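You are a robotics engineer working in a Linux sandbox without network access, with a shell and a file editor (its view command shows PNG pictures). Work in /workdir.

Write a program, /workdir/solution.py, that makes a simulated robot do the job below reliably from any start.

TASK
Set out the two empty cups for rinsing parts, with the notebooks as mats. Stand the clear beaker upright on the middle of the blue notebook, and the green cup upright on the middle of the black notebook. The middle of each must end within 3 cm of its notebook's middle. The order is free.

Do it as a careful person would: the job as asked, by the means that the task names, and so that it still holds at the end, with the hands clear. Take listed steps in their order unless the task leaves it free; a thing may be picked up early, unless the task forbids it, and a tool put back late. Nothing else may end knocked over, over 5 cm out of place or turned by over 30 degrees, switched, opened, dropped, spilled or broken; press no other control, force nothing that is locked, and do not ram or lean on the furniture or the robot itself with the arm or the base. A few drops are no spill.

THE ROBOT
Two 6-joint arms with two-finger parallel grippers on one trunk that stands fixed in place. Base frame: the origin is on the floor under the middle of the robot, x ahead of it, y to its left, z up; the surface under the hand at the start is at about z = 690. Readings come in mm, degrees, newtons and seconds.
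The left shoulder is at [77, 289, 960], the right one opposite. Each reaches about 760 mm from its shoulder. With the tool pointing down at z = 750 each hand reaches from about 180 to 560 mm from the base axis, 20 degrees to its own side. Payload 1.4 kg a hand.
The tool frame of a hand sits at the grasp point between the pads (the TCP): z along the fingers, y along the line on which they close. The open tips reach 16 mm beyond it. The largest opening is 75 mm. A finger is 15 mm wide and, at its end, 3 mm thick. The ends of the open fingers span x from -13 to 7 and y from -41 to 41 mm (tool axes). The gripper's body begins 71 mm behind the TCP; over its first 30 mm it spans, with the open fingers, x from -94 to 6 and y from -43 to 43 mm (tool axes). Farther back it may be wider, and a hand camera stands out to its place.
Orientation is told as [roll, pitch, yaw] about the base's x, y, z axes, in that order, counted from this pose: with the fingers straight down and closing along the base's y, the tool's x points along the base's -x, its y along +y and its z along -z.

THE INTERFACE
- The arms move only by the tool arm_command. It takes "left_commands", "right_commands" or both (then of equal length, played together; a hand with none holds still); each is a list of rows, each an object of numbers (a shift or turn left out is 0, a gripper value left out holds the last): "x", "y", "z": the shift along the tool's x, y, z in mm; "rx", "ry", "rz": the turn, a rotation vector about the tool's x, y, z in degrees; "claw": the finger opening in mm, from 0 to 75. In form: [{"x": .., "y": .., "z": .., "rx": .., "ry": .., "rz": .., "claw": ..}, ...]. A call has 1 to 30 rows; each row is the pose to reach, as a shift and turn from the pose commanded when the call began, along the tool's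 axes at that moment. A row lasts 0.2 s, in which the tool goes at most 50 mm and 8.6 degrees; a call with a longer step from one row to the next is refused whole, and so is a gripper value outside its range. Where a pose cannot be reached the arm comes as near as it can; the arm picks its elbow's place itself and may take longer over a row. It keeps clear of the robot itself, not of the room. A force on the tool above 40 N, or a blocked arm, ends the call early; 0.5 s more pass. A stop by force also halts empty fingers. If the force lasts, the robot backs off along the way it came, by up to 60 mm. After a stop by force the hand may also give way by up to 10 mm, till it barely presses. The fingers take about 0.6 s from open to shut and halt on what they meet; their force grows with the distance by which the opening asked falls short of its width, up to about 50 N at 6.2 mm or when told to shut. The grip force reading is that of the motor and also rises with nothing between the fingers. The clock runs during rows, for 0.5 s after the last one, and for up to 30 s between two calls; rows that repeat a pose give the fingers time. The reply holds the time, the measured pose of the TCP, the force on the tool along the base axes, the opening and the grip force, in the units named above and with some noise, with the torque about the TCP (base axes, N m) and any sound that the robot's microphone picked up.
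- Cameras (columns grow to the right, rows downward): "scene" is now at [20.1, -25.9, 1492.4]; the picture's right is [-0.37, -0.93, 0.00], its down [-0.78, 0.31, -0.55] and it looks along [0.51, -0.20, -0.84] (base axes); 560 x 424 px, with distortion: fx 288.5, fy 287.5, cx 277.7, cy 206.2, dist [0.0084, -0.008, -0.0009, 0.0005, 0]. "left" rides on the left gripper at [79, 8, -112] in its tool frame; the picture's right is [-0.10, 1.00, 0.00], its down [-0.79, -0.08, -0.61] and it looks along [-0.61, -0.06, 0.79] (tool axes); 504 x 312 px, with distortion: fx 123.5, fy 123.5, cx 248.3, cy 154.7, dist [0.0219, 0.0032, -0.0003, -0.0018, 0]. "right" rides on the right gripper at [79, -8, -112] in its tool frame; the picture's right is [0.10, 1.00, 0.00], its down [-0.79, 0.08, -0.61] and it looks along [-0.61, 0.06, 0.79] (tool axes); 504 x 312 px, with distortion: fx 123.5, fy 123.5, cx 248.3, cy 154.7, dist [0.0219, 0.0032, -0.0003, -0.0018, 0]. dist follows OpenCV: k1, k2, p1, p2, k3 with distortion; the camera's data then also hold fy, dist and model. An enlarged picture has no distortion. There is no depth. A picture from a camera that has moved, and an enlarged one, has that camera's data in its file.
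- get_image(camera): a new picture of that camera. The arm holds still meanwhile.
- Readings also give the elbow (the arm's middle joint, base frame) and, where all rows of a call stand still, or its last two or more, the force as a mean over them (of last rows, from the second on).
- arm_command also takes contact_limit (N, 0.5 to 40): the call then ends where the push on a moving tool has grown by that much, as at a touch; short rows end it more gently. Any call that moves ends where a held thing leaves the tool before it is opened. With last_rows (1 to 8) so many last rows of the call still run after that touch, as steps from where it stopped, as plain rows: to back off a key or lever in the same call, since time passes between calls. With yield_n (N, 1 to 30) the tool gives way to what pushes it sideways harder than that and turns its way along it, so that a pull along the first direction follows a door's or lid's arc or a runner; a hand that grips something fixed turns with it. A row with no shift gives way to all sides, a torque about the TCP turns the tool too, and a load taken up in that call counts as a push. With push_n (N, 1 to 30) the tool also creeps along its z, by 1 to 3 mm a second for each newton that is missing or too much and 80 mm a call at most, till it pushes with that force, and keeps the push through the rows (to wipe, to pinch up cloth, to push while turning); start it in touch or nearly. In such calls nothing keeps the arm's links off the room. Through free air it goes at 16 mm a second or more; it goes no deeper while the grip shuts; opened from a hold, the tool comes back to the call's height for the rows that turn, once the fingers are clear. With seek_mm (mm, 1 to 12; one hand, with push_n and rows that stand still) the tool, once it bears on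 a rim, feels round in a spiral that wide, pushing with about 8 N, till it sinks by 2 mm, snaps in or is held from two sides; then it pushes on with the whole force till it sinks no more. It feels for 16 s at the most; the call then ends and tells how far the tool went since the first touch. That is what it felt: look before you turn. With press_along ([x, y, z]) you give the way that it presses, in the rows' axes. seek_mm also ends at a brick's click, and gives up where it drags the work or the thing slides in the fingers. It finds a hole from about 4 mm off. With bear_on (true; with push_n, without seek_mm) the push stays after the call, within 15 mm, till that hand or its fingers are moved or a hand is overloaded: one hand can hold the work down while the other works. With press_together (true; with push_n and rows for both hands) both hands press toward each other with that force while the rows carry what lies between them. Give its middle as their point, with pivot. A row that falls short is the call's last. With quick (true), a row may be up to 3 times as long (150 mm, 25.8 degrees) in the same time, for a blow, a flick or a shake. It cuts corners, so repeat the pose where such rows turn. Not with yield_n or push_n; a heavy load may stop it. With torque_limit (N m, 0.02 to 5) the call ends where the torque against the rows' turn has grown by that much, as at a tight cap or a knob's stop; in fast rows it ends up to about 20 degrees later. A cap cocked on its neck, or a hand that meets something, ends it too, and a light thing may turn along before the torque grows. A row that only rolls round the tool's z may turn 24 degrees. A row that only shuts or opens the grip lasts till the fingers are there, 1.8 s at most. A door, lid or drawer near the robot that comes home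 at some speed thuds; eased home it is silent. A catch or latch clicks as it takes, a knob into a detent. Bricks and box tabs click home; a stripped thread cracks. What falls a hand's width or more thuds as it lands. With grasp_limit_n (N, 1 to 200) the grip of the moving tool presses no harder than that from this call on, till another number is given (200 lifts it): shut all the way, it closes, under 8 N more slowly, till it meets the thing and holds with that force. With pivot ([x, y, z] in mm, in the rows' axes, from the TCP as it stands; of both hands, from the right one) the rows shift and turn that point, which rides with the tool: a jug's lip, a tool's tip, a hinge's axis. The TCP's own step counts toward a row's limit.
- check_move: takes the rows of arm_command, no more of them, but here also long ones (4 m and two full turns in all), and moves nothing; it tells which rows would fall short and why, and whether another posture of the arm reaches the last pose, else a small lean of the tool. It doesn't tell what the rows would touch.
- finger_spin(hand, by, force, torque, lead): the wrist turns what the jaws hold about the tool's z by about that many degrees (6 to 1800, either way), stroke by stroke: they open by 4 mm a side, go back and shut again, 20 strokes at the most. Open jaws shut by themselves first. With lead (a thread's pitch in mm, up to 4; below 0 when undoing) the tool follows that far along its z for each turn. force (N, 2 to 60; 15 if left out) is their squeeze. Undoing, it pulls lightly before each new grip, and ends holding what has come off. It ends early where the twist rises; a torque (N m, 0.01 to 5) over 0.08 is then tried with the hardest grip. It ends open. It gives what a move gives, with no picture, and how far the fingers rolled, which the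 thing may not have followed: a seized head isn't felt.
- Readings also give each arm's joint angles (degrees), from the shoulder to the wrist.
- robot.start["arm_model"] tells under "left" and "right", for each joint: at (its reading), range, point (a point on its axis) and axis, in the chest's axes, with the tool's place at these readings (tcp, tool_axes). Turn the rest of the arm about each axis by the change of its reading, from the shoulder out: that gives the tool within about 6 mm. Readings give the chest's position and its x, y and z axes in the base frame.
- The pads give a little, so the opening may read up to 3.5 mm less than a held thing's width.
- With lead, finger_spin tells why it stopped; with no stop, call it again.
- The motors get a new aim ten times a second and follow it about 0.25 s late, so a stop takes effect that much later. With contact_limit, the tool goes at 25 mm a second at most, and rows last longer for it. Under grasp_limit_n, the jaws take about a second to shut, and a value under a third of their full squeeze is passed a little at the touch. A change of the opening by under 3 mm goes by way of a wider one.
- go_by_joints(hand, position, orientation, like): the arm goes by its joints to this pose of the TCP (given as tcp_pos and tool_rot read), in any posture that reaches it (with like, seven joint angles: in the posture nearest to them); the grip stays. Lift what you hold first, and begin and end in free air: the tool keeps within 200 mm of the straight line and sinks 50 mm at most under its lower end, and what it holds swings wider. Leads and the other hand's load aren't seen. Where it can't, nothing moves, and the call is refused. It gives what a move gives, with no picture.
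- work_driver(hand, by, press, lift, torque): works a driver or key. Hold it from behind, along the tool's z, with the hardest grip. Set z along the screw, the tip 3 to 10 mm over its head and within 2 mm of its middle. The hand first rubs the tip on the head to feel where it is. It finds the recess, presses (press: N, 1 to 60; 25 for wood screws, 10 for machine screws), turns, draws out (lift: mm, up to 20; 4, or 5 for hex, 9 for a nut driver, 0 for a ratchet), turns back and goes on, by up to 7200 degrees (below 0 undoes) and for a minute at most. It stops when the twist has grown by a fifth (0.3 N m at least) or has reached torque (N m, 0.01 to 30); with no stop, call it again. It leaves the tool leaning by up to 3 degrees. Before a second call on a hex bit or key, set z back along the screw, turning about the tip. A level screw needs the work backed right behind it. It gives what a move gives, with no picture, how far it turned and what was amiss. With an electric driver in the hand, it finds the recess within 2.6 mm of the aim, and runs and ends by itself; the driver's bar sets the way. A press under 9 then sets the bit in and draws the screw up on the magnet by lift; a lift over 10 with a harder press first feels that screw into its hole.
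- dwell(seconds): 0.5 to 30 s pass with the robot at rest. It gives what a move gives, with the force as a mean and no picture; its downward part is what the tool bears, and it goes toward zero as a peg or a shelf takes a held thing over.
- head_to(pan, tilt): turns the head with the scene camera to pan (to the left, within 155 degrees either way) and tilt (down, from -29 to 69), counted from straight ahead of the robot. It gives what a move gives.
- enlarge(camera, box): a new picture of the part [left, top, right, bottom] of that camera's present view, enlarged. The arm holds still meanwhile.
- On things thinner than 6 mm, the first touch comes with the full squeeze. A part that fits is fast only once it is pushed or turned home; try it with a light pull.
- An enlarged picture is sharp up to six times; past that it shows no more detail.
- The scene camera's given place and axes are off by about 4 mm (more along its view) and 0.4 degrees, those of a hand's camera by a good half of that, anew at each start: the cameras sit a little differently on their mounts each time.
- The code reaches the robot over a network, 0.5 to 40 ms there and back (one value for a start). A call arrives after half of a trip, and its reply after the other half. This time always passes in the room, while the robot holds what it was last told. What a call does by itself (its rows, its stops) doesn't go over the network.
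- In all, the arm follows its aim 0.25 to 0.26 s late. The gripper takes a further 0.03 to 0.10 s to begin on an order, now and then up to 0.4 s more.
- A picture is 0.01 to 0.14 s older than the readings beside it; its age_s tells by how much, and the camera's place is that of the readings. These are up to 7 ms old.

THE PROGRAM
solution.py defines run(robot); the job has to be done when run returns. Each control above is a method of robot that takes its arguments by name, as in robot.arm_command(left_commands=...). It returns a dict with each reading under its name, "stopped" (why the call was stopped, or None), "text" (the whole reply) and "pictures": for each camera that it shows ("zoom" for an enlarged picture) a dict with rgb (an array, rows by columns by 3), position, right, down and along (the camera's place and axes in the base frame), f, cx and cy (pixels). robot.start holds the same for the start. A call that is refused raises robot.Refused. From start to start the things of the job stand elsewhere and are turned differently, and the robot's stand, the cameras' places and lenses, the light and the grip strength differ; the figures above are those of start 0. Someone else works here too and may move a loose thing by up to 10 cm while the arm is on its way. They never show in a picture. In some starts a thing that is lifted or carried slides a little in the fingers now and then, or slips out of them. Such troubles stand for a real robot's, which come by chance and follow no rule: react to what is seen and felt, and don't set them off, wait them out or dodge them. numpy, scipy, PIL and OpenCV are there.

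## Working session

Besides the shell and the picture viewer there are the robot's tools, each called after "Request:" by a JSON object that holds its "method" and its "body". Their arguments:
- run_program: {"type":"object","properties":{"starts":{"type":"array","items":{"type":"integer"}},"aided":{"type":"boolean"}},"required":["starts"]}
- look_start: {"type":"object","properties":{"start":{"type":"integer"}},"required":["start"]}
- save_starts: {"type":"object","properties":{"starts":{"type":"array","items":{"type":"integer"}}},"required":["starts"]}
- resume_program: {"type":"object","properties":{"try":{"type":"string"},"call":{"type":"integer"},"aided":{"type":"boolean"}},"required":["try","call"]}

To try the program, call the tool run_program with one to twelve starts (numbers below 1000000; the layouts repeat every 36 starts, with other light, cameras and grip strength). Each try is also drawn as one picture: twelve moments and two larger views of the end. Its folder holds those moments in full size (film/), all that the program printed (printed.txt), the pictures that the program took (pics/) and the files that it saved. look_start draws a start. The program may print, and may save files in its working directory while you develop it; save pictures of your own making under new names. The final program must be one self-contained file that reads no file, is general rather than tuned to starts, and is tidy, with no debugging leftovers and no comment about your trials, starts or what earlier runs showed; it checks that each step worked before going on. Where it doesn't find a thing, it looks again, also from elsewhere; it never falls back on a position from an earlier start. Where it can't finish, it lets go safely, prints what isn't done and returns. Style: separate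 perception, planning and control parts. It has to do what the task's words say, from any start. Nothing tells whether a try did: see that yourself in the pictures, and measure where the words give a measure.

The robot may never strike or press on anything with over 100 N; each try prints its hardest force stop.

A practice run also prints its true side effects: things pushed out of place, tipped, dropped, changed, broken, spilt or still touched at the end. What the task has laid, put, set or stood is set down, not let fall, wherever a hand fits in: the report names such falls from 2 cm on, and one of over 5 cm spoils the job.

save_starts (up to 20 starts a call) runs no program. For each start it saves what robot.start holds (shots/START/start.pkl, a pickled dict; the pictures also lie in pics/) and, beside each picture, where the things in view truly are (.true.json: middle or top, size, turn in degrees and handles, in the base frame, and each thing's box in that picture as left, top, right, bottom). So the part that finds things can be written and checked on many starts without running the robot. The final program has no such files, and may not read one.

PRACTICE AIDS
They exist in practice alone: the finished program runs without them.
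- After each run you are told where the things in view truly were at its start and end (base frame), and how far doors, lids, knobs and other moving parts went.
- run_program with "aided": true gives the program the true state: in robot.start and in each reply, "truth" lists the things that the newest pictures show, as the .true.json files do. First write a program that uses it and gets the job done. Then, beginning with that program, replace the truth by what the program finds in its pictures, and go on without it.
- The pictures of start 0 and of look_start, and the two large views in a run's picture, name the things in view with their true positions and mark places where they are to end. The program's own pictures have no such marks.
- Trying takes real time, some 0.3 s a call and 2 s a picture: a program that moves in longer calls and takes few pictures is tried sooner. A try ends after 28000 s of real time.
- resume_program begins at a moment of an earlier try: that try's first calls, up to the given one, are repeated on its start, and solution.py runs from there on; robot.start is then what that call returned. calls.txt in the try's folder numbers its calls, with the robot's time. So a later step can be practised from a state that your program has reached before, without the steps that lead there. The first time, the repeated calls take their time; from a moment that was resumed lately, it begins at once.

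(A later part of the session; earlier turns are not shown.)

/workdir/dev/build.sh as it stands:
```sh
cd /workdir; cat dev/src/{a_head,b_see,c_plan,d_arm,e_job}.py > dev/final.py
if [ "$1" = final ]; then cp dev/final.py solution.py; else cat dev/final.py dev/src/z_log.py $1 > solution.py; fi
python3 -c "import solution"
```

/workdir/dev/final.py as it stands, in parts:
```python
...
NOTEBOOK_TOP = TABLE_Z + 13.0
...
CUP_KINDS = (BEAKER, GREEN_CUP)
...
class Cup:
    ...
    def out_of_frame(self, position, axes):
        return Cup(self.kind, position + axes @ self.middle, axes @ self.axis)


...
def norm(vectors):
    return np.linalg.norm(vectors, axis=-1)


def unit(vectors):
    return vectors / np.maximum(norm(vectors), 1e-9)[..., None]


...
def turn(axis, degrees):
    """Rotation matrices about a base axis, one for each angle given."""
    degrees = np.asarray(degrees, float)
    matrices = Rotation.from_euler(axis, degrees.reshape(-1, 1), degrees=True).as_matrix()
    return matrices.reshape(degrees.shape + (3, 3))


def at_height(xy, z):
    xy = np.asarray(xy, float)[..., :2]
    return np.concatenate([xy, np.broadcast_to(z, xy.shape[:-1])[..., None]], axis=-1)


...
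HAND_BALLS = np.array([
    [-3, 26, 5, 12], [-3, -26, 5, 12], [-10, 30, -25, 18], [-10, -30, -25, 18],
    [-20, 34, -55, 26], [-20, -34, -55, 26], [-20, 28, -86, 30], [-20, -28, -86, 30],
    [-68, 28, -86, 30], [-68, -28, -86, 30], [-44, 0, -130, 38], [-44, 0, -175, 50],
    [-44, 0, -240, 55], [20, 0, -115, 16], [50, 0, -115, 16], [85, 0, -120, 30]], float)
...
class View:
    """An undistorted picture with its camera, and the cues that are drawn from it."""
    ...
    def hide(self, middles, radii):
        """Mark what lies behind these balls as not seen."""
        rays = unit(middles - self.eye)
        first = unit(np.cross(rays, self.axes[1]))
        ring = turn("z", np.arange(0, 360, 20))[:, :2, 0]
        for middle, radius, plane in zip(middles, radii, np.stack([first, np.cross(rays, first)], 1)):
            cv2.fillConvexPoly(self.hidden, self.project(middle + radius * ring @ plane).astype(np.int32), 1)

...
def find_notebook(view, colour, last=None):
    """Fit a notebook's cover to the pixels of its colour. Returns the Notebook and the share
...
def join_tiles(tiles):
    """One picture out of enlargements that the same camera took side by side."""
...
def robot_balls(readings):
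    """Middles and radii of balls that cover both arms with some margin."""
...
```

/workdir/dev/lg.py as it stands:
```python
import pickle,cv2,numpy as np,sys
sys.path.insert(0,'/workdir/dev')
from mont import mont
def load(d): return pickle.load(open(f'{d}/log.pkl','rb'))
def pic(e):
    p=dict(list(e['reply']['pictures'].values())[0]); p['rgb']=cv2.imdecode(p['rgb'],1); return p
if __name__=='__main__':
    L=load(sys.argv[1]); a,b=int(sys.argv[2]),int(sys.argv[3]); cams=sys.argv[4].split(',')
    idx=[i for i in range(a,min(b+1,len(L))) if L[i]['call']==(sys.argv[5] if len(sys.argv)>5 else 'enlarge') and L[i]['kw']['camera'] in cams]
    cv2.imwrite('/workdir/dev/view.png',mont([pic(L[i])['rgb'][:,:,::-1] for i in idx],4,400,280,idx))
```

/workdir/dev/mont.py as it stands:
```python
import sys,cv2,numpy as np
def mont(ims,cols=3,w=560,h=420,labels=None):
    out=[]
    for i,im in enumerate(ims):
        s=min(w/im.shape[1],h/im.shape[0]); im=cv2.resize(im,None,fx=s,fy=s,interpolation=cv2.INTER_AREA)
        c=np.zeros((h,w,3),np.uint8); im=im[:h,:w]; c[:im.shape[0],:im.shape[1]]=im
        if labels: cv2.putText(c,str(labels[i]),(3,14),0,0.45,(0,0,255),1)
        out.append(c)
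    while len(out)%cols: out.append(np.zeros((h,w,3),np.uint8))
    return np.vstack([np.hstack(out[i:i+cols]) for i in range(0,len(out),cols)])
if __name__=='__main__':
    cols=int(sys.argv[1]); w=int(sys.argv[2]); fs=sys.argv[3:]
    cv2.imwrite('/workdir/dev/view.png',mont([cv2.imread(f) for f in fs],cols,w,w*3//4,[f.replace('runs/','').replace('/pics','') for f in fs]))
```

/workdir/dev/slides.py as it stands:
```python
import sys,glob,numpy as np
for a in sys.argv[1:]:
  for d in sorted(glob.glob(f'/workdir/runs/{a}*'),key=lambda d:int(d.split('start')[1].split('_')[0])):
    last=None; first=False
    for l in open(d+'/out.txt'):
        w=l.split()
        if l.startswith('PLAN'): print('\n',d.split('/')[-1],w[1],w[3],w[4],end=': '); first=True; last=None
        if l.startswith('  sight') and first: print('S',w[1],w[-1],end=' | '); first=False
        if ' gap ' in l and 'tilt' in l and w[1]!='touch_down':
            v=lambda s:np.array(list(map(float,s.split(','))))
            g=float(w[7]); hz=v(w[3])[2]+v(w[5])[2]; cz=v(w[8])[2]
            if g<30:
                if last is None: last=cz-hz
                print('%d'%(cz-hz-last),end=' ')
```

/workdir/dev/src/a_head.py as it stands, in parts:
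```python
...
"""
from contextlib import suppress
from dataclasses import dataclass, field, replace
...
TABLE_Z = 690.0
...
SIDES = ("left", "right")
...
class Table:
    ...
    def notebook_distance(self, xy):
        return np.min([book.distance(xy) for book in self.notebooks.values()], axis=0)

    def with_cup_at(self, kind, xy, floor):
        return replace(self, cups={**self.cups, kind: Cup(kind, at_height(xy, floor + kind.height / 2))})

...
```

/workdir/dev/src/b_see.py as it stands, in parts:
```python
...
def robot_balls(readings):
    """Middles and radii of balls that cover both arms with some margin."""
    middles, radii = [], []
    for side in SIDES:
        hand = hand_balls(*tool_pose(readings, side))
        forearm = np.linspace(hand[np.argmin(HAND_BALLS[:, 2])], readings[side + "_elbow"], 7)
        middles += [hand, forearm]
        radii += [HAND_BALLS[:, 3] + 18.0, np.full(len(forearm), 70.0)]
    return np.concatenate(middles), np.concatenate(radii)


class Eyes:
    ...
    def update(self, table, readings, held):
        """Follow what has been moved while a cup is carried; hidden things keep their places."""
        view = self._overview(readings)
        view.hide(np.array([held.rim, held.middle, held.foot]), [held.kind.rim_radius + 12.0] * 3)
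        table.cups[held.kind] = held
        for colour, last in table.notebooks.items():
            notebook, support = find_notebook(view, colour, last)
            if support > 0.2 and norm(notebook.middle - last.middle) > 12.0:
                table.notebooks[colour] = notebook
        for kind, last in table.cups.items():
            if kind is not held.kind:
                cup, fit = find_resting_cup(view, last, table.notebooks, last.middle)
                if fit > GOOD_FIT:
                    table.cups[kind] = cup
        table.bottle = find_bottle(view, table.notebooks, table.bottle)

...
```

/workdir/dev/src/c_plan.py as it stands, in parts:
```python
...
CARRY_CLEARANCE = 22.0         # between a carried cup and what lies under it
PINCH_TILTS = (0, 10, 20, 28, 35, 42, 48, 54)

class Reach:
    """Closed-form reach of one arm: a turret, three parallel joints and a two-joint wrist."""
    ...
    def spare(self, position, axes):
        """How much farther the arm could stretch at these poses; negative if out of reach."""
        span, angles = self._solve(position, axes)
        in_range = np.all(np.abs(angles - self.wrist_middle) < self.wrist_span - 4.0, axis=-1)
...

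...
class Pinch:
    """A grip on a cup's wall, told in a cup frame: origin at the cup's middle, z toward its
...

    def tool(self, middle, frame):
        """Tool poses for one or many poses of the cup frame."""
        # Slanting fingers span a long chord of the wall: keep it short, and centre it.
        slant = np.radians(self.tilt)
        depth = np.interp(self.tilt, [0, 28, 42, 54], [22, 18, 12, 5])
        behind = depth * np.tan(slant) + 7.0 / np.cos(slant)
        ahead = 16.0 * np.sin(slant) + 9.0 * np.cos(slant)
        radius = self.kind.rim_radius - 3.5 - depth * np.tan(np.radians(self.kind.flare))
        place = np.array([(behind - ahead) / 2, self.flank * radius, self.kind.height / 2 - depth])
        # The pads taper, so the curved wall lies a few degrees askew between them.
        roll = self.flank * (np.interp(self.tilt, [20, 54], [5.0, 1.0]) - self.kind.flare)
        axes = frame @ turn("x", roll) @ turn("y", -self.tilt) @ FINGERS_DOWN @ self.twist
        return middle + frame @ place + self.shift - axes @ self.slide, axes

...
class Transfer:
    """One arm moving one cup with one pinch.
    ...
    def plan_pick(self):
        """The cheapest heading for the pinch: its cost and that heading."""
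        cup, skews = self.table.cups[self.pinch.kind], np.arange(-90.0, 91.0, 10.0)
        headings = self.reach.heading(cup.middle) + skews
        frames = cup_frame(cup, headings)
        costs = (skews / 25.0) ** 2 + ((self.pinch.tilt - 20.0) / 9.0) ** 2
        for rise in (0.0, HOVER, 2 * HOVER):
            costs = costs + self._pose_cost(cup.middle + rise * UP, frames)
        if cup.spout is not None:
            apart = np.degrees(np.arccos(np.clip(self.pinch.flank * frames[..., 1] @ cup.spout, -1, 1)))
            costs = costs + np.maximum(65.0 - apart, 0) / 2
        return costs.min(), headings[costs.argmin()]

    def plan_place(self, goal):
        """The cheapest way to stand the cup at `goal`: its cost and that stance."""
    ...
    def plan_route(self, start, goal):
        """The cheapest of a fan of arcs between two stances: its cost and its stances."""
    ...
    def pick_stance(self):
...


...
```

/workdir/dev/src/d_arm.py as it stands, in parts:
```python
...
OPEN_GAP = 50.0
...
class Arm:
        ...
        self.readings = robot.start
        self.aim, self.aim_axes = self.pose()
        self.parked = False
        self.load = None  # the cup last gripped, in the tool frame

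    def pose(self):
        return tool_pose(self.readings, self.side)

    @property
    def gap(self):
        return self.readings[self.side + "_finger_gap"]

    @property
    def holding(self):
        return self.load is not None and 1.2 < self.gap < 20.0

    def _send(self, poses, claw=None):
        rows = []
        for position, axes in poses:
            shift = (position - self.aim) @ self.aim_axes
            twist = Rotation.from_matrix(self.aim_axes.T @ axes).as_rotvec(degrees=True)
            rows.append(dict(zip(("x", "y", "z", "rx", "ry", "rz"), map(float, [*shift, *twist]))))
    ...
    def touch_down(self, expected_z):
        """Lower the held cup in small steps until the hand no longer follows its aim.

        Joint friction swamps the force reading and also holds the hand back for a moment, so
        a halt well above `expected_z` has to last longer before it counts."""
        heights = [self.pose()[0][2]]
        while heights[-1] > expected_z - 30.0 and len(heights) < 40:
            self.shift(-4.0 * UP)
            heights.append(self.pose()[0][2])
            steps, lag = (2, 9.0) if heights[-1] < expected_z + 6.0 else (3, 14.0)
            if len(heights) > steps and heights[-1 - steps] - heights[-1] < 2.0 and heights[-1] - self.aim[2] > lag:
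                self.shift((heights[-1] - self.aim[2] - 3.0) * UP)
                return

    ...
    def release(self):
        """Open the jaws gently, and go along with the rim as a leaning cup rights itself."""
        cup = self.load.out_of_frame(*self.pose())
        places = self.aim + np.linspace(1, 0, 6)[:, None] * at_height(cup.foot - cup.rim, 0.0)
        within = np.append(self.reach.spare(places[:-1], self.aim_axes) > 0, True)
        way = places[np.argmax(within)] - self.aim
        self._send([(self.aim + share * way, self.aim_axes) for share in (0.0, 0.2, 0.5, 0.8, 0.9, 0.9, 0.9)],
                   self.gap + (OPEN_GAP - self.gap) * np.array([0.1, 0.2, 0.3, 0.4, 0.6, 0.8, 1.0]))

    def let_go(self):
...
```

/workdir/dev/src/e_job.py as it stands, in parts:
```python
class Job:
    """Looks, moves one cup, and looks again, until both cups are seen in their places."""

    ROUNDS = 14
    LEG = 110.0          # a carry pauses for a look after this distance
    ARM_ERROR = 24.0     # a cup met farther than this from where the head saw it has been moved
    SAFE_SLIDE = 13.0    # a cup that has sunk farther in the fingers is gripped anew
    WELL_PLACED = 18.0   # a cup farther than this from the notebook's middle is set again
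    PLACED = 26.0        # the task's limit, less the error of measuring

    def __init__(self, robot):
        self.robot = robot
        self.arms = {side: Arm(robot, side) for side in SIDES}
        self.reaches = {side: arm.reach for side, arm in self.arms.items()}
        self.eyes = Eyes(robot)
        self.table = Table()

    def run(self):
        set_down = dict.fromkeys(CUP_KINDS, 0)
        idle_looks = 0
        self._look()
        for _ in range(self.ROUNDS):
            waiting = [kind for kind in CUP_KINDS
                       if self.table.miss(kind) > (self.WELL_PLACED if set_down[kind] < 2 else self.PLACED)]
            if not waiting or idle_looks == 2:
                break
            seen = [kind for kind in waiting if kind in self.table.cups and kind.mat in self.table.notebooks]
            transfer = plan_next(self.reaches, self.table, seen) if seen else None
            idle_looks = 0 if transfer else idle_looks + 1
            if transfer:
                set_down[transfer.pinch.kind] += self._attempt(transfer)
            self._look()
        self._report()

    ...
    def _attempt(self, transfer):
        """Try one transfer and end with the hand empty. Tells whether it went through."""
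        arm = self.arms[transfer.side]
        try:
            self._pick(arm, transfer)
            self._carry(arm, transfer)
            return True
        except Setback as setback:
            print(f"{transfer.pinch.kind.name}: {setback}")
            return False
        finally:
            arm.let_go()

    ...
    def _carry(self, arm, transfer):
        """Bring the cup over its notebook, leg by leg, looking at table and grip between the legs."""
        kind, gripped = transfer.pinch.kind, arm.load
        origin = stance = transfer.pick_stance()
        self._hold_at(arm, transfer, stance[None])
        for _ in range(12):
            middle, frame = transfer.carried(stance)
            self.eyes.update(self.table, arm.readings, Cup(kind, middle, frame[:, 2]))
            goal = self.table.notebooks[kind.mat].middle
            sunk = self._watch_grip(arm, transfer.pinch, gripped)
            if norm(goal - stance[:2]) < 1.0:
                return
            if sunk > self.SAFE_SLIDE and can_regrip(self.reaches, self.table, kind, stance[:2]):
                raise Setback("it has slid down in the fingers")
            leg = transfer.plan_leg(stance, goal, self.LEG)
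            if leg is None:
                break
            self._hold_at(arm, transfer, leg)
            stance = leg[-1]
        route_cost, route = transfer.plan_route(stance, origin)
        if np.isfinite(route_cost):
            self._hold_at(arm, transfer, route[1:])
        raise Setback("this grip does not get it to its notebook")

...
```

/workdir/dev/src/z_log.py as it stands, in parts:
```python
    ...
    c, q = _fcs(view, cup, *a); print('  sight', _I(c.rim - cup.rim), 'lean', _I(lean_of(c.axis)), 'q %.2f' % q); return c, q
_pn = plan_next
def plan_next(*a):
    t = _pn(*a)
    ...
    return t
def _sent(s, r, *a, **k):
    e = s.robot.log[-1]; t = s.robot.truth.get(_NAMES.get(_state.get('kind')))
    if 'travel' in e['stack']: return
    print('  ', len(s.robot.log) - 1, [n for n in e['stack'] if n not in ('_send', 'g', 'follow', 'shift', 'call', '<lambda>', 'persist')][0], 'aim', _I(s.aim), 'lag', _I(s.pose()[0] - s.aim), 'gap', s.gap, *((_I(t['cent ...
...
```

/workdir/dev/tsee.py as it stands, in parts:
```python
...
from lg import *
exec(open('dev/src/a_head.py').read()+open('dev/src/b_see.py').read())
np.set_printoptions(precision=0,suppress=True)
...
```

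View /workdir/dev/view.png

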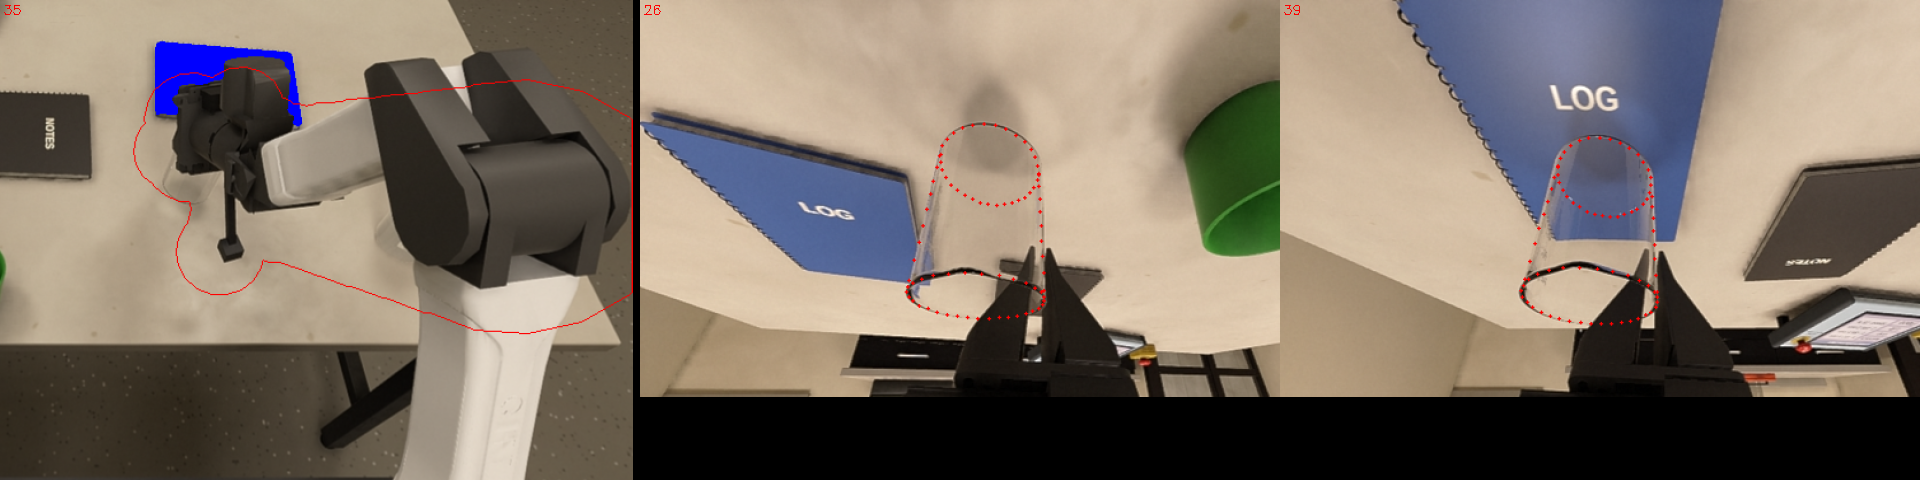

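```bash
cd /workdir; cat > dev/rel.py <<'E'
import sys,glob,numpy as np
v=lambda s:np.array(list(map(float,s.split(','))))
for a in sys.argv[1:]:
  rows=[]
  for d in sorted(glob.glob(f'/workdir/runs/{a}*')):
    prev=None
    for l in open(d+'/out.txt'):
        w=l.split()
        if l.startswith('PLAN'): tag=f"{d.split('start')[1]}{w[1][0]} {w[4]}/{w[5]}"
        if ' gap ' in l and 'tilt' in l:
            if prev and float(prev[7])<30 and float(w[7])>30:
                dd=(v(w[8])-v(prev[8]))[:2]; rows.append((np.hypot(*dd),f"{tag} t{prev[-1]} hand {(v(w[3])-v(prev[3]))[:2].astype(int)} cup {dd.astype(int)} dz {v(w[5])[2]-v(prev[5])[2]:.0f}"))
            prev=w
  rows.sort(reverse=True); print(a,'mean %.1f'%np.mean([r[0] for r in rows])); print('\n'.join(r[1] for r in rows[:8]))
E
python3 dev/rel.py 008 009 010
```

```text
008 mean 1.7
16c 35/1 t6 hand [0 0] cup [5 1] dz 1
14c 42/1 t3 hand [0 0] cup [2 3] dz 1
9c 20/1 t5 hand [0 0] cup [ 1 -3] dz -1
19c 20/1 t5 hand [0 0] cup [ 1 -3] dz 0
11c 28/1 t4 hand [0 0] cup [1 3] dz 1
19g 28/1 t8 hand [0 0] cup [-2  2] dz -1
10g 28/-1 t9 hand [0 0] cup [-2 -2] dz -1
8c 20/-1 t5 hand [0 0] cup [0 2] dz 0
009 mean 2.8
33c 48/1 t15 hand [0 0] cup [ 3 11] dz 1
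33c 48/1 t10 hand [0 0] cup [ 2 10] dz 1
25c 20/-1 t6 hand [0 0] cup [-6 -3] dz -2
35g 54/-1 t9 hand [0 0] cup [ 3 -4] dz 0
27c 48/1 t4 hand [0 0] cup [0 5] dz 0
22c 20/-1 t7 hand [0 0] cup [0 5] dz -1
24c 28/-1 t5 hand [0 0] cup [-2  4] dz 0
35c 28/1 t4 hand [0 0] cup [ 1 -3] dz 0
010 mean 2.1
71c 28/1 t4 hand [10 -3] cup [-5  6] dz 2
48g 28/-1 t7 hand [ 5 -1] cup [-6 -2] dz 1
102c 54/1 t10 hand [9 6] cup [ 5 -2] dz 4
33c 48/1 t13 hand [18  6] cup [ 5 -1] dz 3
49g 48/-1 t3 hand [ 1 -4] cup [ 2 -4] dz 3
71g 54/-1 t6 hand [9 3] cup [ 3 -1] dz 6
33g 42/1 t8 hand [ 3 -3] cup [-3  0] dz 2
66g 54/-1 t5 hand [6 5] cup [-2 -1] dz 3
```

```bash
cd /workdir; python3 - <<'E'
import sys; sys.path.insert(0,'/workdir/dev')
from lg import *
L=load('runs/010_start71')
for i in (19,21,27,34,45,46,47,48,49): 
    r=L[i]['reply']; print(i,{k:v for k,v in L[i]['truth']['lab beaker'].items() if k not in('name','box','boxes')},r['right_tcp_pos'],r['right_tool_rot'],r['right_wrist_force'])
E
cat > solution.py <<'E'
import numpy as np
def run(robot):
    for g in (7,9,12,16,20,26,34,42,50):
        r=robot.arm_command(right_commands=[{"claw":g}])
        t=[t for t in r['truth'] if t['name']=='lab beaker'][0]
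        print(g,r['right_finger_gap'],r['right_tcp_pos'],t['centre'],t['tilt'],t.get('yaw'))
E
```

```text
19 {'centre': [478.0, -211.0, 738.0], 'size': [75.0, 71.0, 95.0], 'yaw': 12.0, 'tilt': 0, 'foot_top_z': [690.0, 785.0]} [472.3, -174.3, 768.5] [2.4, -31.0, 11.9] [-2.7, -1.8, 2.8]
21 {'centre': [469.0, -213.0, 763.0], 'size': [75.0, 71.0, 95.0], 'yaw': 12.0, 'tilt': 2, 'foot_top_z': [714.0, 812.0]} [464.9, -176.5, 794.6] [2.2, -28.7, 12.0] [-0.2, -0.7, -3.3]
27 {'centre': [545.0, -278.0, 773.0], 'size': [75.0, 71.0, 95.0], 'yaw': 4.0, 'tilt': 4, 'foot_top_z': [723.0, 824.0]} [542.0, -244.7, 805.7] [2.1, -30.0, 1.9] [-6.2, -0.8, -0.2]
34 {'centre': [607.0, -344.0, 774.0], 'size': [75.0, 71.0, 95.0], 'yaw': -4.0, 'tilt': 3, 'foot_top_z': [724.0, 824.0]} [608.1, -312.4, 806.7] [2.2, -30.0, -5.9] [-6.8, 0.5, -0.4]
45 {'centre': [608.0, -345.0, 754.0], 'size': [75.0, 71.0, 95.0], 'yaw': -4.0, 'tilt': 3, 'foot_top_z': [704.0, 804.0]} [609.6, -312.8, 786.4] [2.2, -29.9, -6.0] [-6.5, 0.1, 2.6]
46 {'centre': [610.0, -345.0, 752.0], 'size': [75.0, 71.0, 95.0], 'yaw': -4.0, 'tilt': 4, 'foot_top_z': [702.0, 802.0]} [611.0, -312.6, 785.1] [2.2, -30.2, -6.0] [6.2, 0.0, 3.0]
47 {'centre': [610.0, -345.0, 752.0], 'size': [75.0, 71.0, 95.0], 'yaw': -4.0, 'tilt': 4, 'foot_top_z': [702.0, 802.0]} [611.0, -312.5, 784.6] [2.2, -30.2, -6.0] [3.5, 0.3, 3.7]
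48 {'centre': [610.0, -345.0, 752.0], 'size': [75.0, 71.0, 95.0], 'yaw': -4.0, 'tilt': 4, 'foot_top_z': [702.0, 802.0]} [611.2, -312.6, 785.1] [2.2, -30.2, -6.0] [1.2, 0.4, 0.8]
49 {'centre': [605.0, -339.0, 750.0], 'size': [75.0, 71.0, 95.0], 'yaw': -29.0, 'tilt': 0, 'foot_top_z': [703.0, 798.0]} [622.7, -315.6, 787.8] [2.3, -31.3, -6.2] [-7.0, 0.9, 0.6]
```

Request:
{"method": "resume_program", "body": {"try": "010_start71", "call": 48, "aided": true}}

```text
start 71: the program ran to its end; ended at 54 s after 9 calls; force stops 0; side effects: none; picture: runs/011_start71/film.png
truly, at the start (base frame, mm): lab beaker middle [477.0, -209.0, 737.0], turned 12.0 degrees; log book middle [617.0, -359.0, 696.0], turned 89.0 degrees; scrap cup middle [409.0, -52.0, 728.0], turned -77.0 degrees; notebook middle [726.0, -95.0, 696.0], turned -84.0 degrees; rinse bottle cap middle [500.0, -595.0, 819.0], turned -90.0 degrees; rinse bottle middle [500.0, -595.0, 758.0], turned -90.0 degrees
truly, at the end (base frame, mm): lab beaker middle [606.0, -344.0, 750.0], turned -13.0 degrees; log book middle [617.0, -359.0, 696.0], turned 89.0 degrees; scrap cup middle [409.0, -52.0, 728.0], turned -77.0 degrees; notebook middle [726.0, -95.0, 696.0], turned -84.0 degrees; rinse bottle middle [500.0, -595.0, 758.0], turned -90.0 degrees; rinse bottle cap middle [500.0, -595.0, 819.0], turned -90.0 degrees; teaching panel stop button middle [557.0, 620.0, 772.0], slid to 0.0 (shut 0.0, open 5.0); teaching panel middle [497.0, 722.0, 730.0], turned -86.0 degrees
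truly, parts that move: teaching panel stop button slides from 0 (shut) to 5 (open) mm: 0 at the start, 0 to 0 on the way, 0 at the end
7 11.9 [611.4, -313.2, 783.0] [606.0, -343.0, 750.0] 0 -12.0
9 7.7 [611.0, -312.3, 782.5] [606.0, -344.0, 750.0] 0 -13.0
12 11.7 [611.0, -312.2, 782.5] [606.0, -344.0, 750.0] 0 -13.0
16 15.6 [611.0, -312.4, 782.5] [606.0, -344.0, 750.0] 0 -13.0
20 19.8 [611.0, -312.2, 782.5] [606.0, -344.0, 750.0] 0 -13.0
26 25.7 [611.0, -312.4, 782.5] [606.0, -344.0, 750.0] 0 -13.0
34 33.7 [611.0, -312.2, 782.5] [606.0, -344.0, 750.0] 0 -13.0
42 41.8 [611.0, -312.4, 782.5] [606.0, -344.0, 750.0] 0 -13.0
50 49.7 [611.0, -312.2, 782.5] [606.0, -344.0, 750.0] 0 -13.0
```

```bash
cd /workdir; bash dev/build.sh; cat > dev/tupd.py <<'E'
import sys,glob; sys.path.insert(0,'/workdir/dev')
from lg import *; from final import *
from multiprocessing import Pool
def one(d):
    cv2.setNumThreads(1); L=load(d); res=[]; books={}
    for i,e in enumerate(L):
        if e['call']=='get_image' and '_overview' in e['stack']:
            v=View(join_tiles([pic(L[i+1]),pic(L[i+2])])); v.hide(*robot_balls([x for x in L[:i] if 'left_elbow' in x['reply']][-1]['reply']))
            for c in ('blue','black'):
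                if c not in books: books[c]=find_notebook(v,c)[0]
                elif 'update' in e['stack']:
                    b,s=find_notebook(v,c,books[c]); res.append((s,norm(b.middle-books[c].middle),c,d[-11:],i))
    return res
if __name__=='__main__':
    ds=[d for a in sys.argv[1:] for d in sorted(glob.glob(f'/workdir/runs/{a}*'))]
    R=sum(Pool(2).map(one,ds),[]); S=np.array([r[:2] for r in R])
    for lo in np.arange(-.1,1,.1):
        m=(S[:,0]>=lo)&(S[:,0]<lo+.1)
        if m.any(): print('%.1f n %d max dev %.0f'%(lo,m.sum(),S[m,1].max()))
    print([(round(float(r[0]),2),round(r[1]),*r[2:]) for r in R if r[0]>.15 and r[1]>10])
E
time OMP_NUM_THREADS=1 python3 dev/tupd.py 009 010
python3 - <<'E'
import sys; sys.path.insert(0,'/workdir/dev')
from lg import *; from final import *
st=load('/workdir/runs/010_start66')[0]['reply']; R=Reach(st,'right'); print(R.hub,R.shoulder)
for kind in CUP_KINDS:
  for tilt in (42,48,54,60,66,72,78):
    r=np.arange(500,850,2.); mid=at_height(R.hub+r[:,None]*[1,0],NOTEBOOK_TOP+kind.height/2)
    best=max(r[R.spare(*Pinch(kind,tilt,1).tool(mid,np.broadcast_to(turn('z',sk),(len(r),3,3))))>0].max() for sk in (-10,0,10))
    print(kind.name,tilt,best+R.hub[0])
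E
```

```text
-0.1 n 2 max dev 0
0.0 n 43 max dev 103
0.1 n 19 max dev 124
0.2 n 29 max dev 51
0.3 n 20 max dev 9
0.4 n 25 max dev 44
0.5 n 18 max dev 8
0.6 n 21 max dev 6
0.7 n 18 max dev 6
0.8 n 65 max dev 5
0.9 n 132 max dev 4
[(0.15, 23, 'black', '009_start28', 92), (0.2, 51, 'black', '009_start34', 29), (0.17, 35, 'black', '010_start37', 82), (0.16, 18, 'black', '010_start59', 40), (0.41, 44, 'black', '010_start65', 85), (0.2, 41, 'blue', '010_start66', 33), (0.27, 18, 'black', '010_start66', 88)]
[  59.94  -300.112] [ 20.04120795 960.1       ]
clear beaker 42 719.94
clear beaker 48 741.94
clear beaker 54 761.94
clear beaker 60 777.94
clear beaker 66 789.94
clear beaker 72 795.94
clear beaker 78 795.94
green cup 42 723.94
green cup 48 745.94
green cup 54 765.94
green cup 60 779.94
green cup 66 791.94
green cup 72 795.94
green cup 78 793.94
real	2m25.007s
user	4m38.933s
sys	0m2.205s
```

```bash
cd /workdir; python3 - <<'E'
def sub(p,a,b):
    p='/workdir/dev/src/'+p; s=open(p).read(); assert s.count(a)==1,(p,a); open(p,'w').write(s.replace(a,b))
sub('c_plan.py','[0, 28, 42, 54], [22, 18, 12, 5]','[0, 28, 42, 66], [22, 18, 12, -2]')
sub('c_plan.py','42, 48, 54)','42, 48, 54, 60, 66)')
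sub('c_plan.py','''        costs = (skews / 25.0) ** 2 + ((self.pinch.tilt - 20.0) / 9.0) ** 2
''','''        costs = (skews / 25.0) ** 2 + self.pinch.risk
''')
sub('c_plan.py','''    def tool(self, middle, frame):''','''    @property
    def risk(self):
        """A cost for the slant: it adds reach, but leaves less of the wall between the pads."""
        return ((self.tilt - 20.0) / 9.0) ** 2 + 5.0 * max(self.tilt - 54.0, 0.0)

    def tool(self, middle, frame):''')
sub('b_see.py','if support > 0.2 and','if support > 0.6 and')
sub('b_see.py','HAND_BALLS[:, 3] + 18.0','1.4 * HAND_BALLS[:, 3] + 10.0')
sub('d_arm.py','''        """Open the jaws gently, and go along with the rim as a leaning cup rights itself."""
        cup = self.load.out_of_frame(*self.pose())
        places = self.aim + np.linspace(1, 0, 6)[:, None] * at_height(cup.foot - cup.rim, 0.0)
        within = np.append(self.reach.spare(places[:-1], self.aim_axes) > 0, True)
        way = places[np.argmax(within)] - self.aim
        self._send([(self.aim + share * way, self.aim_axes) for share in (0.0, 0.2, 0.5, 0.8, 0.9, 0.9, 0.9)],
                   self.gap + (OPEN_GAP - self.gap) * np.array([0.1, 0.2, 0.3, 0.4, 0.6, 0.8, 1.0]))
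''','''        """Open the jaws gently. A cup that leans far would catch on the inner finger as it
        rights itself, so the hand goes along with its rim as far as the arm reaches."""
        cup = self.load.out_of_frame(*self.pose())
        lean = at_height(cup.foot - cup.rim, 0.0)
        ways = unit(lean) * np.linspace(0.0, max(norm(lean) - 9.0, 0.0), 5)[:, None]
        within = max(np.sum(self.reach.spare(self.aim + ways, self.aim_axes) > 0), 1)
        poses = [(self.aim + ways[min(row, within - 1)], self.aim_axes) for row in range(7)]
        self._send(poses, np.linspace(self.gap + 5.0, OPEN_GAP, len(poses)))
''')
E
cat > dev/src/x_tilt.py <<'E'
_pt = plan_transfer
def plan_transfer(reaches, table, kind):
    global PINCH_TILTS
    PINCH_TILTS = (66,) if int(table.notebooks['blue'].middle[1]) < -230 else (60,)
    return _pt(reaches, table, kind)
E
bash dev/build.sh dev/src/x_tilt.py
```

```text
(no output)
```

Request:
{"method": "run_program", "body": {"starts": [66,37,49,33,59,62], "aided": true}}

```text
start 66: the program ran to its end; ended at 210 s after 196 calls; force stops 0; side effects: none; picture: runs/012_start66/film.png
truly, at the start (base frame, mm): lab beaker middle [410.0, -176.0, 737.0], turned 137.0 degrees; log book middle [777.0, -338.0, 696.0], turned 173.0 degrees; scrap cup middle [419.0, 38.0, 728.0], turned -78.0 degrees; notebook middle [680.0, -20.0, 696.0], turned 178.0 degrees; rinse bottle cap middle [500.0, -526.0, 819.0], turned -90.0 degrees; rinse bottle middle [500.0, -526.0, 758.0], turned -90.0 degrees
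truly, at the end (base frame, mm): lab beaker middle [767.0, -329.0, 750.0], turned 140.0 degrees; log book middle [777.0, -338.0, 696.0], turned 173.0 degrees; scrap cup middle [681.0, -25.0, 741.0], turned -60.0 degrees; notebook middle [680.0, -20.0, 696.0], turned 178.0 degrees; rinse bottle cap middle [500.0, -526.0, 819.0], turned -90.0 degrees; rinse bottle middle [500.0, -526.0, 758.0], turned -90.0 degrees; teaching panel stop button middle [557.0, 620.0, 772.0], slid to 0.0 (shut 0.0, open 5.0); teaching panel middle [497.0, 722.0, 730.0], turned -86.0 degrees
truly, parts that move: teaching panel stop button slides from 0 (shut) to 5 (open) mm: 0 at the start, 0 to 0 on the way, 0 at the end; spare teaching panel stop button slides from 0 (shut) to 5 (open) mm: 0 at the start, 0 to 0 on the way, 0 at the end

start 37: the program ran to its end; ended at 280 s after 208 calls; force stops 0; side effects: none; picture: runs/012_start37/film.png
truly, at the start (base frame, mm): lab beaker middle [400.0, -139.0, 737.0], turned -137.0 degrees; log book middle [718.0, -320.0, 696.0], turned 83.0 degrees; scrap cup middle [408.0, 7.0, 728.0], turned 9.0 degrees; notebook middle [579.0, 4.0, 696.0], turned -20.0 degrees; rinse bottle cap middle [500.0, -542.0, 819.0], turned -90.0 degrees; rinse bottle middle [500.0, -542.0, 758.0], turned -90.0 degrees
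truly, at the end (base frame, mm): lab beaker middle [400.0, -139.0, 737.0], turned -137.0 degrees; log book middle [718.0, -320.0, 696.0], turned 83.0 degrees; scrap cup middle [408.0, 7.0, 728.0], turned 9.0 degrees; notebook middle [579.0, 4.0, 696.0], turned -20.0 degrees; rinse bottle cap middle [500.0, -542.0, 819.0], turned -90.0 degrees; rinse bottle middle [500.0, -542.0, 758.0], turned -90.0 degrees; teaching panel stop button middle [556.0, 670.0, 772.0], slid to 0.0 (shut 0.0, open 5.0); teaching panel middle [497.0, 772.0, 730.0], turned -86.0 degrees
truly, parts that move: teaching panel stop button slides from 0 (shut) to 5 (open) mm: 0 at the start, 0 to 0 on the way, 0 at the end

start 49: the program ran to its end; ended at 205 s after 217 calls; force stops 0; side effects: beaker tipped; picture: runs/012_start49/film.png
truly, at the start (base frame, mm): lab beaker middle [507.0, -185.0, 737.0], turned -21.0 degrees; log book middle [730.0, -249.0, 696.0], turned -36.0 degrees; scrap cup middle [424.0, 85.0, 728.0], turned 117.0 degrees; notebook middle [670.0, 19.0, 696.0], turned 98.0 degrees; rinse bottle cap middle [450.0, -454.0, 819.0], turned -90.0 degrees; rinse bottle middle [450.0, -454.0, 758.0], turned -90.0 degrees
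truly, at the end (base frame, mm): lab beaker middle [504.0, -274.0, 723.0], turned -77.0 degrees; log book middle [730.0, -249.0, 696.0], turned -36.0 degrees; scrap cup middle [669.0, 14.0, 741.0], turned 125.0 degrees; notebook middle [670.0, 19.0, 696.0], turned 98.0 degrees; rinse bottle cap middle [450.0, -454.0, 819.0], turned -90.0 degrees; rinse bottle middle [450.0, -454.0, 758.0], turned -90.0 degrees; teaching panel stop button middle [507.0, 620.0, 772.0], slid to 0.0 (shut 0.0, open 5.0); teaching panel middle [447.0, 722.0, 730.0], turned -86.0 degrees
truly, parts that move: teaching panel stop button slides from 0 (shut) to 5 (open) mm: 0 at the start, 0 to 0 on the way, 0 at the end; spare teaching panel stop button slides from 0 (shut) to 5 (open) mm: 0 at the start, 0 to 0 on the way, 0 at the end

start 33: the program ran to its end; ended at 202 s after 184 calls; force stops 0; side effects: none; picture: runs/012_start33/film.png
truly, at the start (base frame, mm): lab beaker middle [410.0, 51.0, 737.0], turned 164.0 degrees; log book middle [687.0, -110.0, 696.0], turned 91.0 degrees; scrap cup middle [470.0, 275.0, 728.0], turned 128.0 degrees; notebook middle [652.0, 76.0, 696.0], turned 87.0 degrees; rinse bottle cap middle [483.0, -320.0, 819.0], turned -90.0 degrees; rinse bottle middle [483.0, -320.0, 758.0], turned -90.0 degrees
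truly, at the end (base frame, mm): lab beaker middle [687.0, -103.0, 750.0], turned 150.0 degrees; log book middle [687.0, -110.0, 696.0], turned 91.0 degrees; scrap cup middle [657.0, 84.0, 741.0], turned 117.0 degrees; notebook middle [652.0, 76.0, 696.0], turned 87.0 degrees; rinse bottle cap middle [483.0, -320.0, 819.0], turned -90.0 degrees; rinse bottle middle [483.0, -320.0, 758.0], turned -90.0 degrees; teaching panel stop button middle [507.0, 720.0, 772.0], slid to 0.0 (shut 0.0, open 5.0); teaching panel middle [447.0, 822.0, 730.0], turned -86.0 degrees
truly, parts that move: teaching panel stop button slides from 0 (shut) to 5 (open) mm: 0 at the start, 0 to 0 on the way, 0 at the end; spare teaching panel stop button slides from 0 (shut) to 5 (open) mm: 0 at the start, 0 to 0 on the way, 0 at the end

start 59: the program ran to its end; ended at 132 s after 124 calls; force stops 0; side effects: none; picture: runs/012_start59/film.png
truly, at the start (base frame, mm): lab beaker middle [397.0, 80.0, 737.0], turned -40.0 degrees; log book middle [709.0, 134.0, 696.0], turned 48.0 degrees; scrap cup middle [396.0, 217.0, 728.0], turned 120.0 degrees; notebook middle [720.0, 410.0, 696.0], turned 138.0 degrees; rinse bottle cap middle [500.0, -182.0, 819.0], turned -90.0 degrees; rinse bottle middle [500.0, -182.0, 758.0], turned -90.0 degrees
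truly, at the end (base frame, mm): lab beaker middle [705.0, 129.0, 750.0], turned -10.0 degrees; log book middle [709.0, 134.0, 696.0], turned 48.0 degrees; scrap cup middle [723.0, 408.0, 741.0], turned 158.0 degrees; notebook middle [720.0, 410.0, 696.0], turned 138.0 degrees; teaching panel stop button middle [557.0, 720.0, 772.0], slid to 0.0 (shut 0.0, open 5.0); rinse bottle cap middle [500.0, -182.0, 819.0], turned -90.0 degrees
truly, parts that move: teaching panel stop button slides from 0 (shut) to 5 (open) mm: 0 at the start, 0 to 0 on the way, 0 at the end; robot stop box button slides from 0 (shut) to 5 (open) mm: 0 at the start, 0 to 0 on the way, 0 at the end; spare teaching panel stop button slides from 0 (shut) to 5 (open) mm: 0 at the start, 0 to 0 on the way, 0 at the end

start 62: the program ran to its end; ended at 136 s after 126 calls; force stops 0; side effects: none; picture: runs/012_start62/film.png
truly, at the start (base frame, mm): lab beaker middle [374.0, -204.0, 737.0], turned 115.0 degrees; log book middle [665.0, -192.0, 696.0], turned -34.0 degrees; scrap cup middle [348.0, 168.0, 728.0], turned 2.0 degrees; notebook middle [695.0, 42.0, 696.0], turned 95.0 degrees; rinse bottle cap middle [450.0, -357.0, 819.0], turned -90.0 degrees; rinse bottle middle [450.0, -357.0, 758.0], turned -90.0 degrees
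truly, at the end (base frame, mm): lab beaker middle [661.0, -182.0, 750.0], turned 151.0 degrees; log book middle [665.0, -192.0, 696.0], turned -34.0 degrees; scrap cup middle [691.0, 50.0, 741.0], turned 26.0 degrees; notebook middle [695.0, 42.0, 696.0], turned 95.0 degrees; rinse bottle cap middle [450.0, -357.0, 819.0], turned -90.0 degrees; rinse bottle middle [450.0, -357.0, 758.0], turned -90.0 degrees; teaching panel stop button middle [507.0, 620.0, 772.0], slid to 0.0 (shut 0.0, open 5.0); teaching panel middle [447.0, 722.0, 730.0], turned -86.0 degrees
truly, parts that move: teaching panel stop button slides from 0 (shut) to 5 (open) mm: 0 at the start, 0 to 0 on the way, 0 at the end; spare teaching panel stop button slides from 0 (shut) to 5 (open) mm: 0 at the start, 0 to 0 on the way, 0 at the end
```

```bash
cd /workdir; python3 dev/summ.py 012; python3 dev/slides.py 012
```

```text
012_start33 miss 7 9 z 750 741 calls 185 | 6 8
    clear beaker right 60 1 cost 59 : [19 grip g6.5 t2] [20 _hold g6.2 t2] [21 rise_ g5.9 t2] [28 _hold g0.0 t0] <<clear beaker: it slipped out of the fingers>> <<[call 29 arm_command stopped in row 2 (right hand): the held thing left the tool; the commanded pose is now the measured one ]>>
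    clear beaker right 60 1 cost 58 : [47 grip g6.5 t0] [55 _hold g1.9 t6] <<clear beaker: it has slid down in the fingers>>
    clear beaker right 60 1 cost 53 : [97 grip g7.8 t1] [98 _hold g7.6 t4] [106 _hold g7.6 t1]
    green cup left 60 1 cost 58 : [140 grip g4.6 t1] [147 _hold g4.3 t0]
012_start37 miss 366 171 z 737 728 calls 209 | Not done: the clear beaker is not seen upright on the blue notebook's middle. Not done: the green cup is not seen upright on the black notebook's middle.
    clear beaker right 66 -1 cost 97 : <<clear beaker: it is not where it was seen>>
    clear beaker right 66 -1 cost 97 : <<clear beaker: it is not where it was seen>>
    clear beaker right 66 -1 cost 97 : <<clear beaker: it is not where it was seen>>
    clear beaker right 66 -1 cost 97 : <<clear beaker: it is not where it was seen>>
    clear beaker right 66 -1 cost 97 : <<clear beaker: it is not where it was seen>>
    clear beaker right 66 -1 cost 97 : <<clear beaker: it is not where it was seen>>
    clear beaker right 66 -1 cost 97 : <<clear beaker: it is not where it was seen>>
    clear beaker right 66 -1 cost 97 : <<clear beaker: it is not where it was seen>>
    clear beaker right 66 -1 cost 97 : <<clear beaker: it is not where it was seen>>
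    clear beaker right 66 -1 cost 97 : <<clear beaker: it is not where it was seen>>
    clear beaker right 66 -1 cost 97 : <<clear beaker: it is not where it was seen>>
    clear beaker right 66 -1 cost 97 : <<clear beaker: it is not where it was seen>>
    clear beaker right 66 -1 cost 97 : <<clear beaker: it is not where it was seen>>
    clear beaker right 66 -1 cost 97 : <<clear beaker: it is not where it was seen>>
012_start49 miss 227 5 z 723 741 calls 218 | Not done: the clear beaker is not seen upright on the blue notebook's middle. 5
    clear beaker right 66 -1 cost 93 : [20 grip g5.2 t1] [22 rise_ g6.6 t0] <<[call 28 arm_command stopped in row 1 (right hand): the held thing left the tool; the commanded pose is now the measured one ]>> <<clear beaker: stopped in row 1 (right hand): the held thing left the tool; the commanded pose is now the measured one>> [29 let_g g0.0 t0]
    clear beaker right 66 -1 cost 93 : [50 grip g1.6 t5] <<[call 59 arm_command stopped in row 7 (right hand): the held thing left the tool; the commanded pose is now the measured one ]>> <<clear beaker: stopped in row 7 (right hand): the held thing left the tool; the commanded pose is now the measured one>> [60 let_g g0.0 t0]
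    clear beaker right 66 -1 cost 91 : [77 grip g4.0 t4] [79 rise_ g5.4 t30] <<[call 85 arm_command stopped in row 1 (right hand): the held thing left the tool; the commanded pose is now the measured one ]>> <<clear beaker: stopped in row 1 (right hand): the held thing left the tool; the commanded pose is now the measured one>> [86 let_g g0.0 t89]
    green cup left 66 1 cost 104 : [111 grip g5.2 t2]
012_start59 miss 6 4 z 750 741 calls 125 | 10 5
    green cup left 60 1 cost 62 : [20 grip g5.0 t3]
    clear beaker left 60 1 cost 59 : [79 grip g5.5 t2]
012_start62 miss 11 9 z 750 741 calls 127 | 13 7
    clear beaker right 60 1 cost 59 : [20 grip g7.0 t6] [27 _watc g6.6 t4]
    green cup left 60 1 cost 62 : [76 grip g4.2 t1]
012_start66 miss 13 5 z 750 741 calls 197 | 10 6
    clear beaker right 66 1 cost 102 : [20 grip g8.6 t0] [21 _hold g8.2 t1] [27 _hold g2.0 t6] <<clear beaker: it has slid down in the fingers>> [40 touch g2.0 t3] [43 touch g2.0 t0]
    clear beaker right 66 1 cost 99 : [65 grip g6.6 t1] <<[call 73 arm_command stopped in row 9 (right hand): the held thing left the tool; the commanded pose is now the measured one ]>> <<clear beaker: stopped in row 9 (right hand): the held thing left the tool; the commanded pose is now the measured one>> [74 let_g g0.0 t0]
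    clear beaker right 66 1 cost 99 : [92 grip g7.4 t1] [93 _hold g5.5 t5] [100 _watc g5.5 t9] [101 _hold g4.7 t5]
    green cup left 66 1 cost 104 : [151 grip g3.5 t2]

 012_start33 clear right 60: S 3,15,1 0.84 | 0 -1 -1 -1 -41 -86 
 012_start33 clear right 60: S 2,16,1 0.92 | 0 -1 -1 -13 -14 -13 
 012_start33 clear right 60: S 3,17,2 0.77 | 0 -1 -2 -1 0 
 012_start33 green left 60: S 4,9,14 0.92 | 0 0 -1 -2 -4 
 012_start37 clear right 66: S 5,-12,21 0.51 | 
 012_start37 clear right 66: S 5,-12,21 0.52 | 
 012_start37 clear right 66: S 4,-12,22 0.52 | 
 012_start37 clear right 66: S 5,-12,22 0.51 | 
 012_start37 clear right 66: S 8,-9,21 0.48 | 
 012_start37 clear right 66: S 6,-12,20 0.48 | 
 012_start37 clear right 66: S 4,-11,21 0.47 | 
 012_start37 clear right 66: S 6,-11,21 0.49 | 
 012_start37 clear right 66: S 7,-12,21 0.49 | 
 012_start37 clear right 66: S 7,-10,18 0.48 | 
 012_start37 clear right 66: S 7,-10,18 0.51 | 
 012_start37 clear right 66: S 8,-9,20 0.49 | 
 012_start37 clear right 66: S 5,-11,19 0.49 | 
 012_start37 clear right 66: S 6,-11,20 0.46 | 
 012_start49 clear right 66: S 1,1,14 0.70 | 0 0 -24 -74 
 012_start49 clear right 66: S 2,1,14 0.75 | 0 0 -1 -1 -94 
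 012_start49 clear right 66: S 0,-3,15 0.86 | 0 -2 -27 -97 
 012_start49 green left 66: S 0,-6,3 0.93 | 0 0 1 1 1 0 
 012_start59 green left 60: S 8,-6,13 0.92 | 0 0 0 0 -1 -2 -3 
 012_start59 clear left 60: S 5,-13,15 0.79 | 0 1 1 1 0 0 
 012_start62 clear right 60: S 4,-2,-5 0.86 | 0 0 0 0 -1 -2 -3 
 012_start62 green left 60: S -4,2,7 0.94 | 0 0 -2 -3 -5 -6 
 012_start66 clear right 66: S -9,4,1 0.75 | 0 -1 -17 -17 
 012_start66 clear right 66: S -9,5,1 0.80 | 0 -1 -1 -77 
 012_start66 clear right 66: S -9,5,1 0.78 | 0 -2 -2 -10 -6 -6 -6 -7 -8 -9 
 012_start66 green left 66: S -2,6,-12 0.92 | 0 -1 0 0 0 
```

```bash
cd /workdir; python3 - <<'E'
def sub(p,a,b):
    p='/workdir/dev/src/'+p; s=open(p).read(); assert s.count(a)==1,(p,a); open(p,'w').write(s.replace(a,b))
sub('c_plan.py','[0, 28, 42, 66], [22, 18, 12, -2]','[0, 28, 42, 60], [22, 18, 12, 3]')
sub('c_plan.py','54, 60, 66)','54, 60)')
sub('c_plan.py','5.0 * max(self.tilt - 54.0, 0.0)','(max(self.tilt - 46.0, 0.0) / 2.5) ** 2')
p='dev/src/c_plan.py'; s=open(p).read()
s=s[:s.index('def plan_transfer(')]+'''class Planner:
    """Chooses the cup, the arm and the pinch for the next Transfer."""

    def __init__(self, reaches):
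        self.reaches = reaches
        self.failures = Counter()

    def note_failure(self, transfer):
        """Have later plans favour another approach, which also gives another view."""
        pinch = transfer.pinch
        self.failures[pinch.kind, transfer.side, pinch.tilt, pinch.flank] += 1

    def _transfer(self, table, kind):
        """The cheapest Transfer of a cup onto its notebook, or None."""
        options = []
        for side, tilt, flank in product(SIDES, PINCH_TILTS, (1, -1)):
            option = Transfer(side, self.reaches[side], Pinch(kind, tilt, flank), table)
            pick_cost, option.pick_heading = option.plan_pick()
            place_cost, goal = option.plan_place(table.notebooks[kind.mat].middle)
            option.cost = pick_cost + place_cost + 2.0 * self.failures[kind, side, tilt, flank] ** 2
            options.append((option, goal))
        best, lowest = None, np.inf
        for option, goal in sorted(options, key=lambda pair: pair[0].cost):
            if option.cost >= lowest:
                break
            option.cost += option.plan_route(option.pick_stance(), goal)[0]
            if option.cost < lowest:
                best, lowest = option, option.cost
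        return best

    def next_transfer(self, table, kinds):
        """The first Transfer of the cheapest order in which to move these cups, or None."""
        seen = [kind for kind in kinds if kind in table.cups and kind.mat in table.notebooks]
        best, lowest = None, np.inf
        for first in seen:
            transfer = self._transfer(table, first)
            if transfer is None:
                continue
            after = table.with_cup_at(first, table.notebooks[first.mat].middle, NOTEBOOK_TOP)
            later = [self._transfer(after, kind) for kind in seen if kind is not first]
            total = transfer.cost + sum(step.cost if step else 1e4 for step in later)
            if total < lowest:
                best, lowest = transfer, total
        return best

    def can_regrip(self, table, kind, xy):
        """Whether a cup would stand flat at this place, and could be gripped well there."""
        gap = table.notebook_distance(xy)
        if -25.0 < gap < kind.foot_radius + 20.0:
            return False
        transfer = self._transfer(table.with_cup_at(kind, xy, NOTEBOOK_TOP if gap < 0 else TABLE_Z), kind)
        return transfer is not None and transfer.pinch.tilt < PINCH_TILTS[-1]


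'''
open(p,'w').write(s)
sub('a_head.py','from contextlib','from collections import Counter\nfrom contextlib')
sub('d_arm.py','while heights[-1] > expected_z - 30.0 and len(heights) < 40:','while self.holding and heights[-1] > expected_z - 30.0 and len(heights) < 40:')
sub('e_job.py','''    WELL_PLACED = 18.0   # a cup farther than this from the notebook's middle is set again
    PLACED = 26.0        # the task's limit, less the error of measuring
''','''    WELL_PLACED = 20.0   # a cup farther than this from the notebook's middle is set again
    PLACED = 26.0        # the task's limit, less the error of measuring
''')
sub('e_job.py','''        self.reaches = {side: arm.reach for side, arm in self.arms.items()}
''','''        self.planner = Planner({side: arm.reach for side, arm in self.arms.items()})
''')
sub('e_job.py','''            seen = [kind for kind in waiting if kind in self.table.cups and kind.mat in self.table.notebooks]
            transfer = plan_next(self.reaches, self.table, seen) if seen else None
''','''            transfer = self.planner.next_transfer(self.table, waiting)
''')
sub('e_job.py','''            print(f"{transfer.pinch.kind.name}: {setback}")
''','''            print(f"{transfer.pinch.kind.name}: {setback}")
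            self.planner.note_failure(transfer)
''')
sub('e_job.py','can_regrip(self.reaches, self.table','self.planner.can_regrip(self.table')
sub('e_job.py','set_down[kind] < 2','set_down[kind] < 3')
sub('z_log.py','''_pn = plan_next
def plan_next(*a):''','''_pn = Planner.next_transfer
def plan_next(*a):''')
sub('z_log.py','def _sent','Planner.next_transfer = plan_next\ndef _sent')
E
bash dev/build.sh
```

```text
(no output)
```

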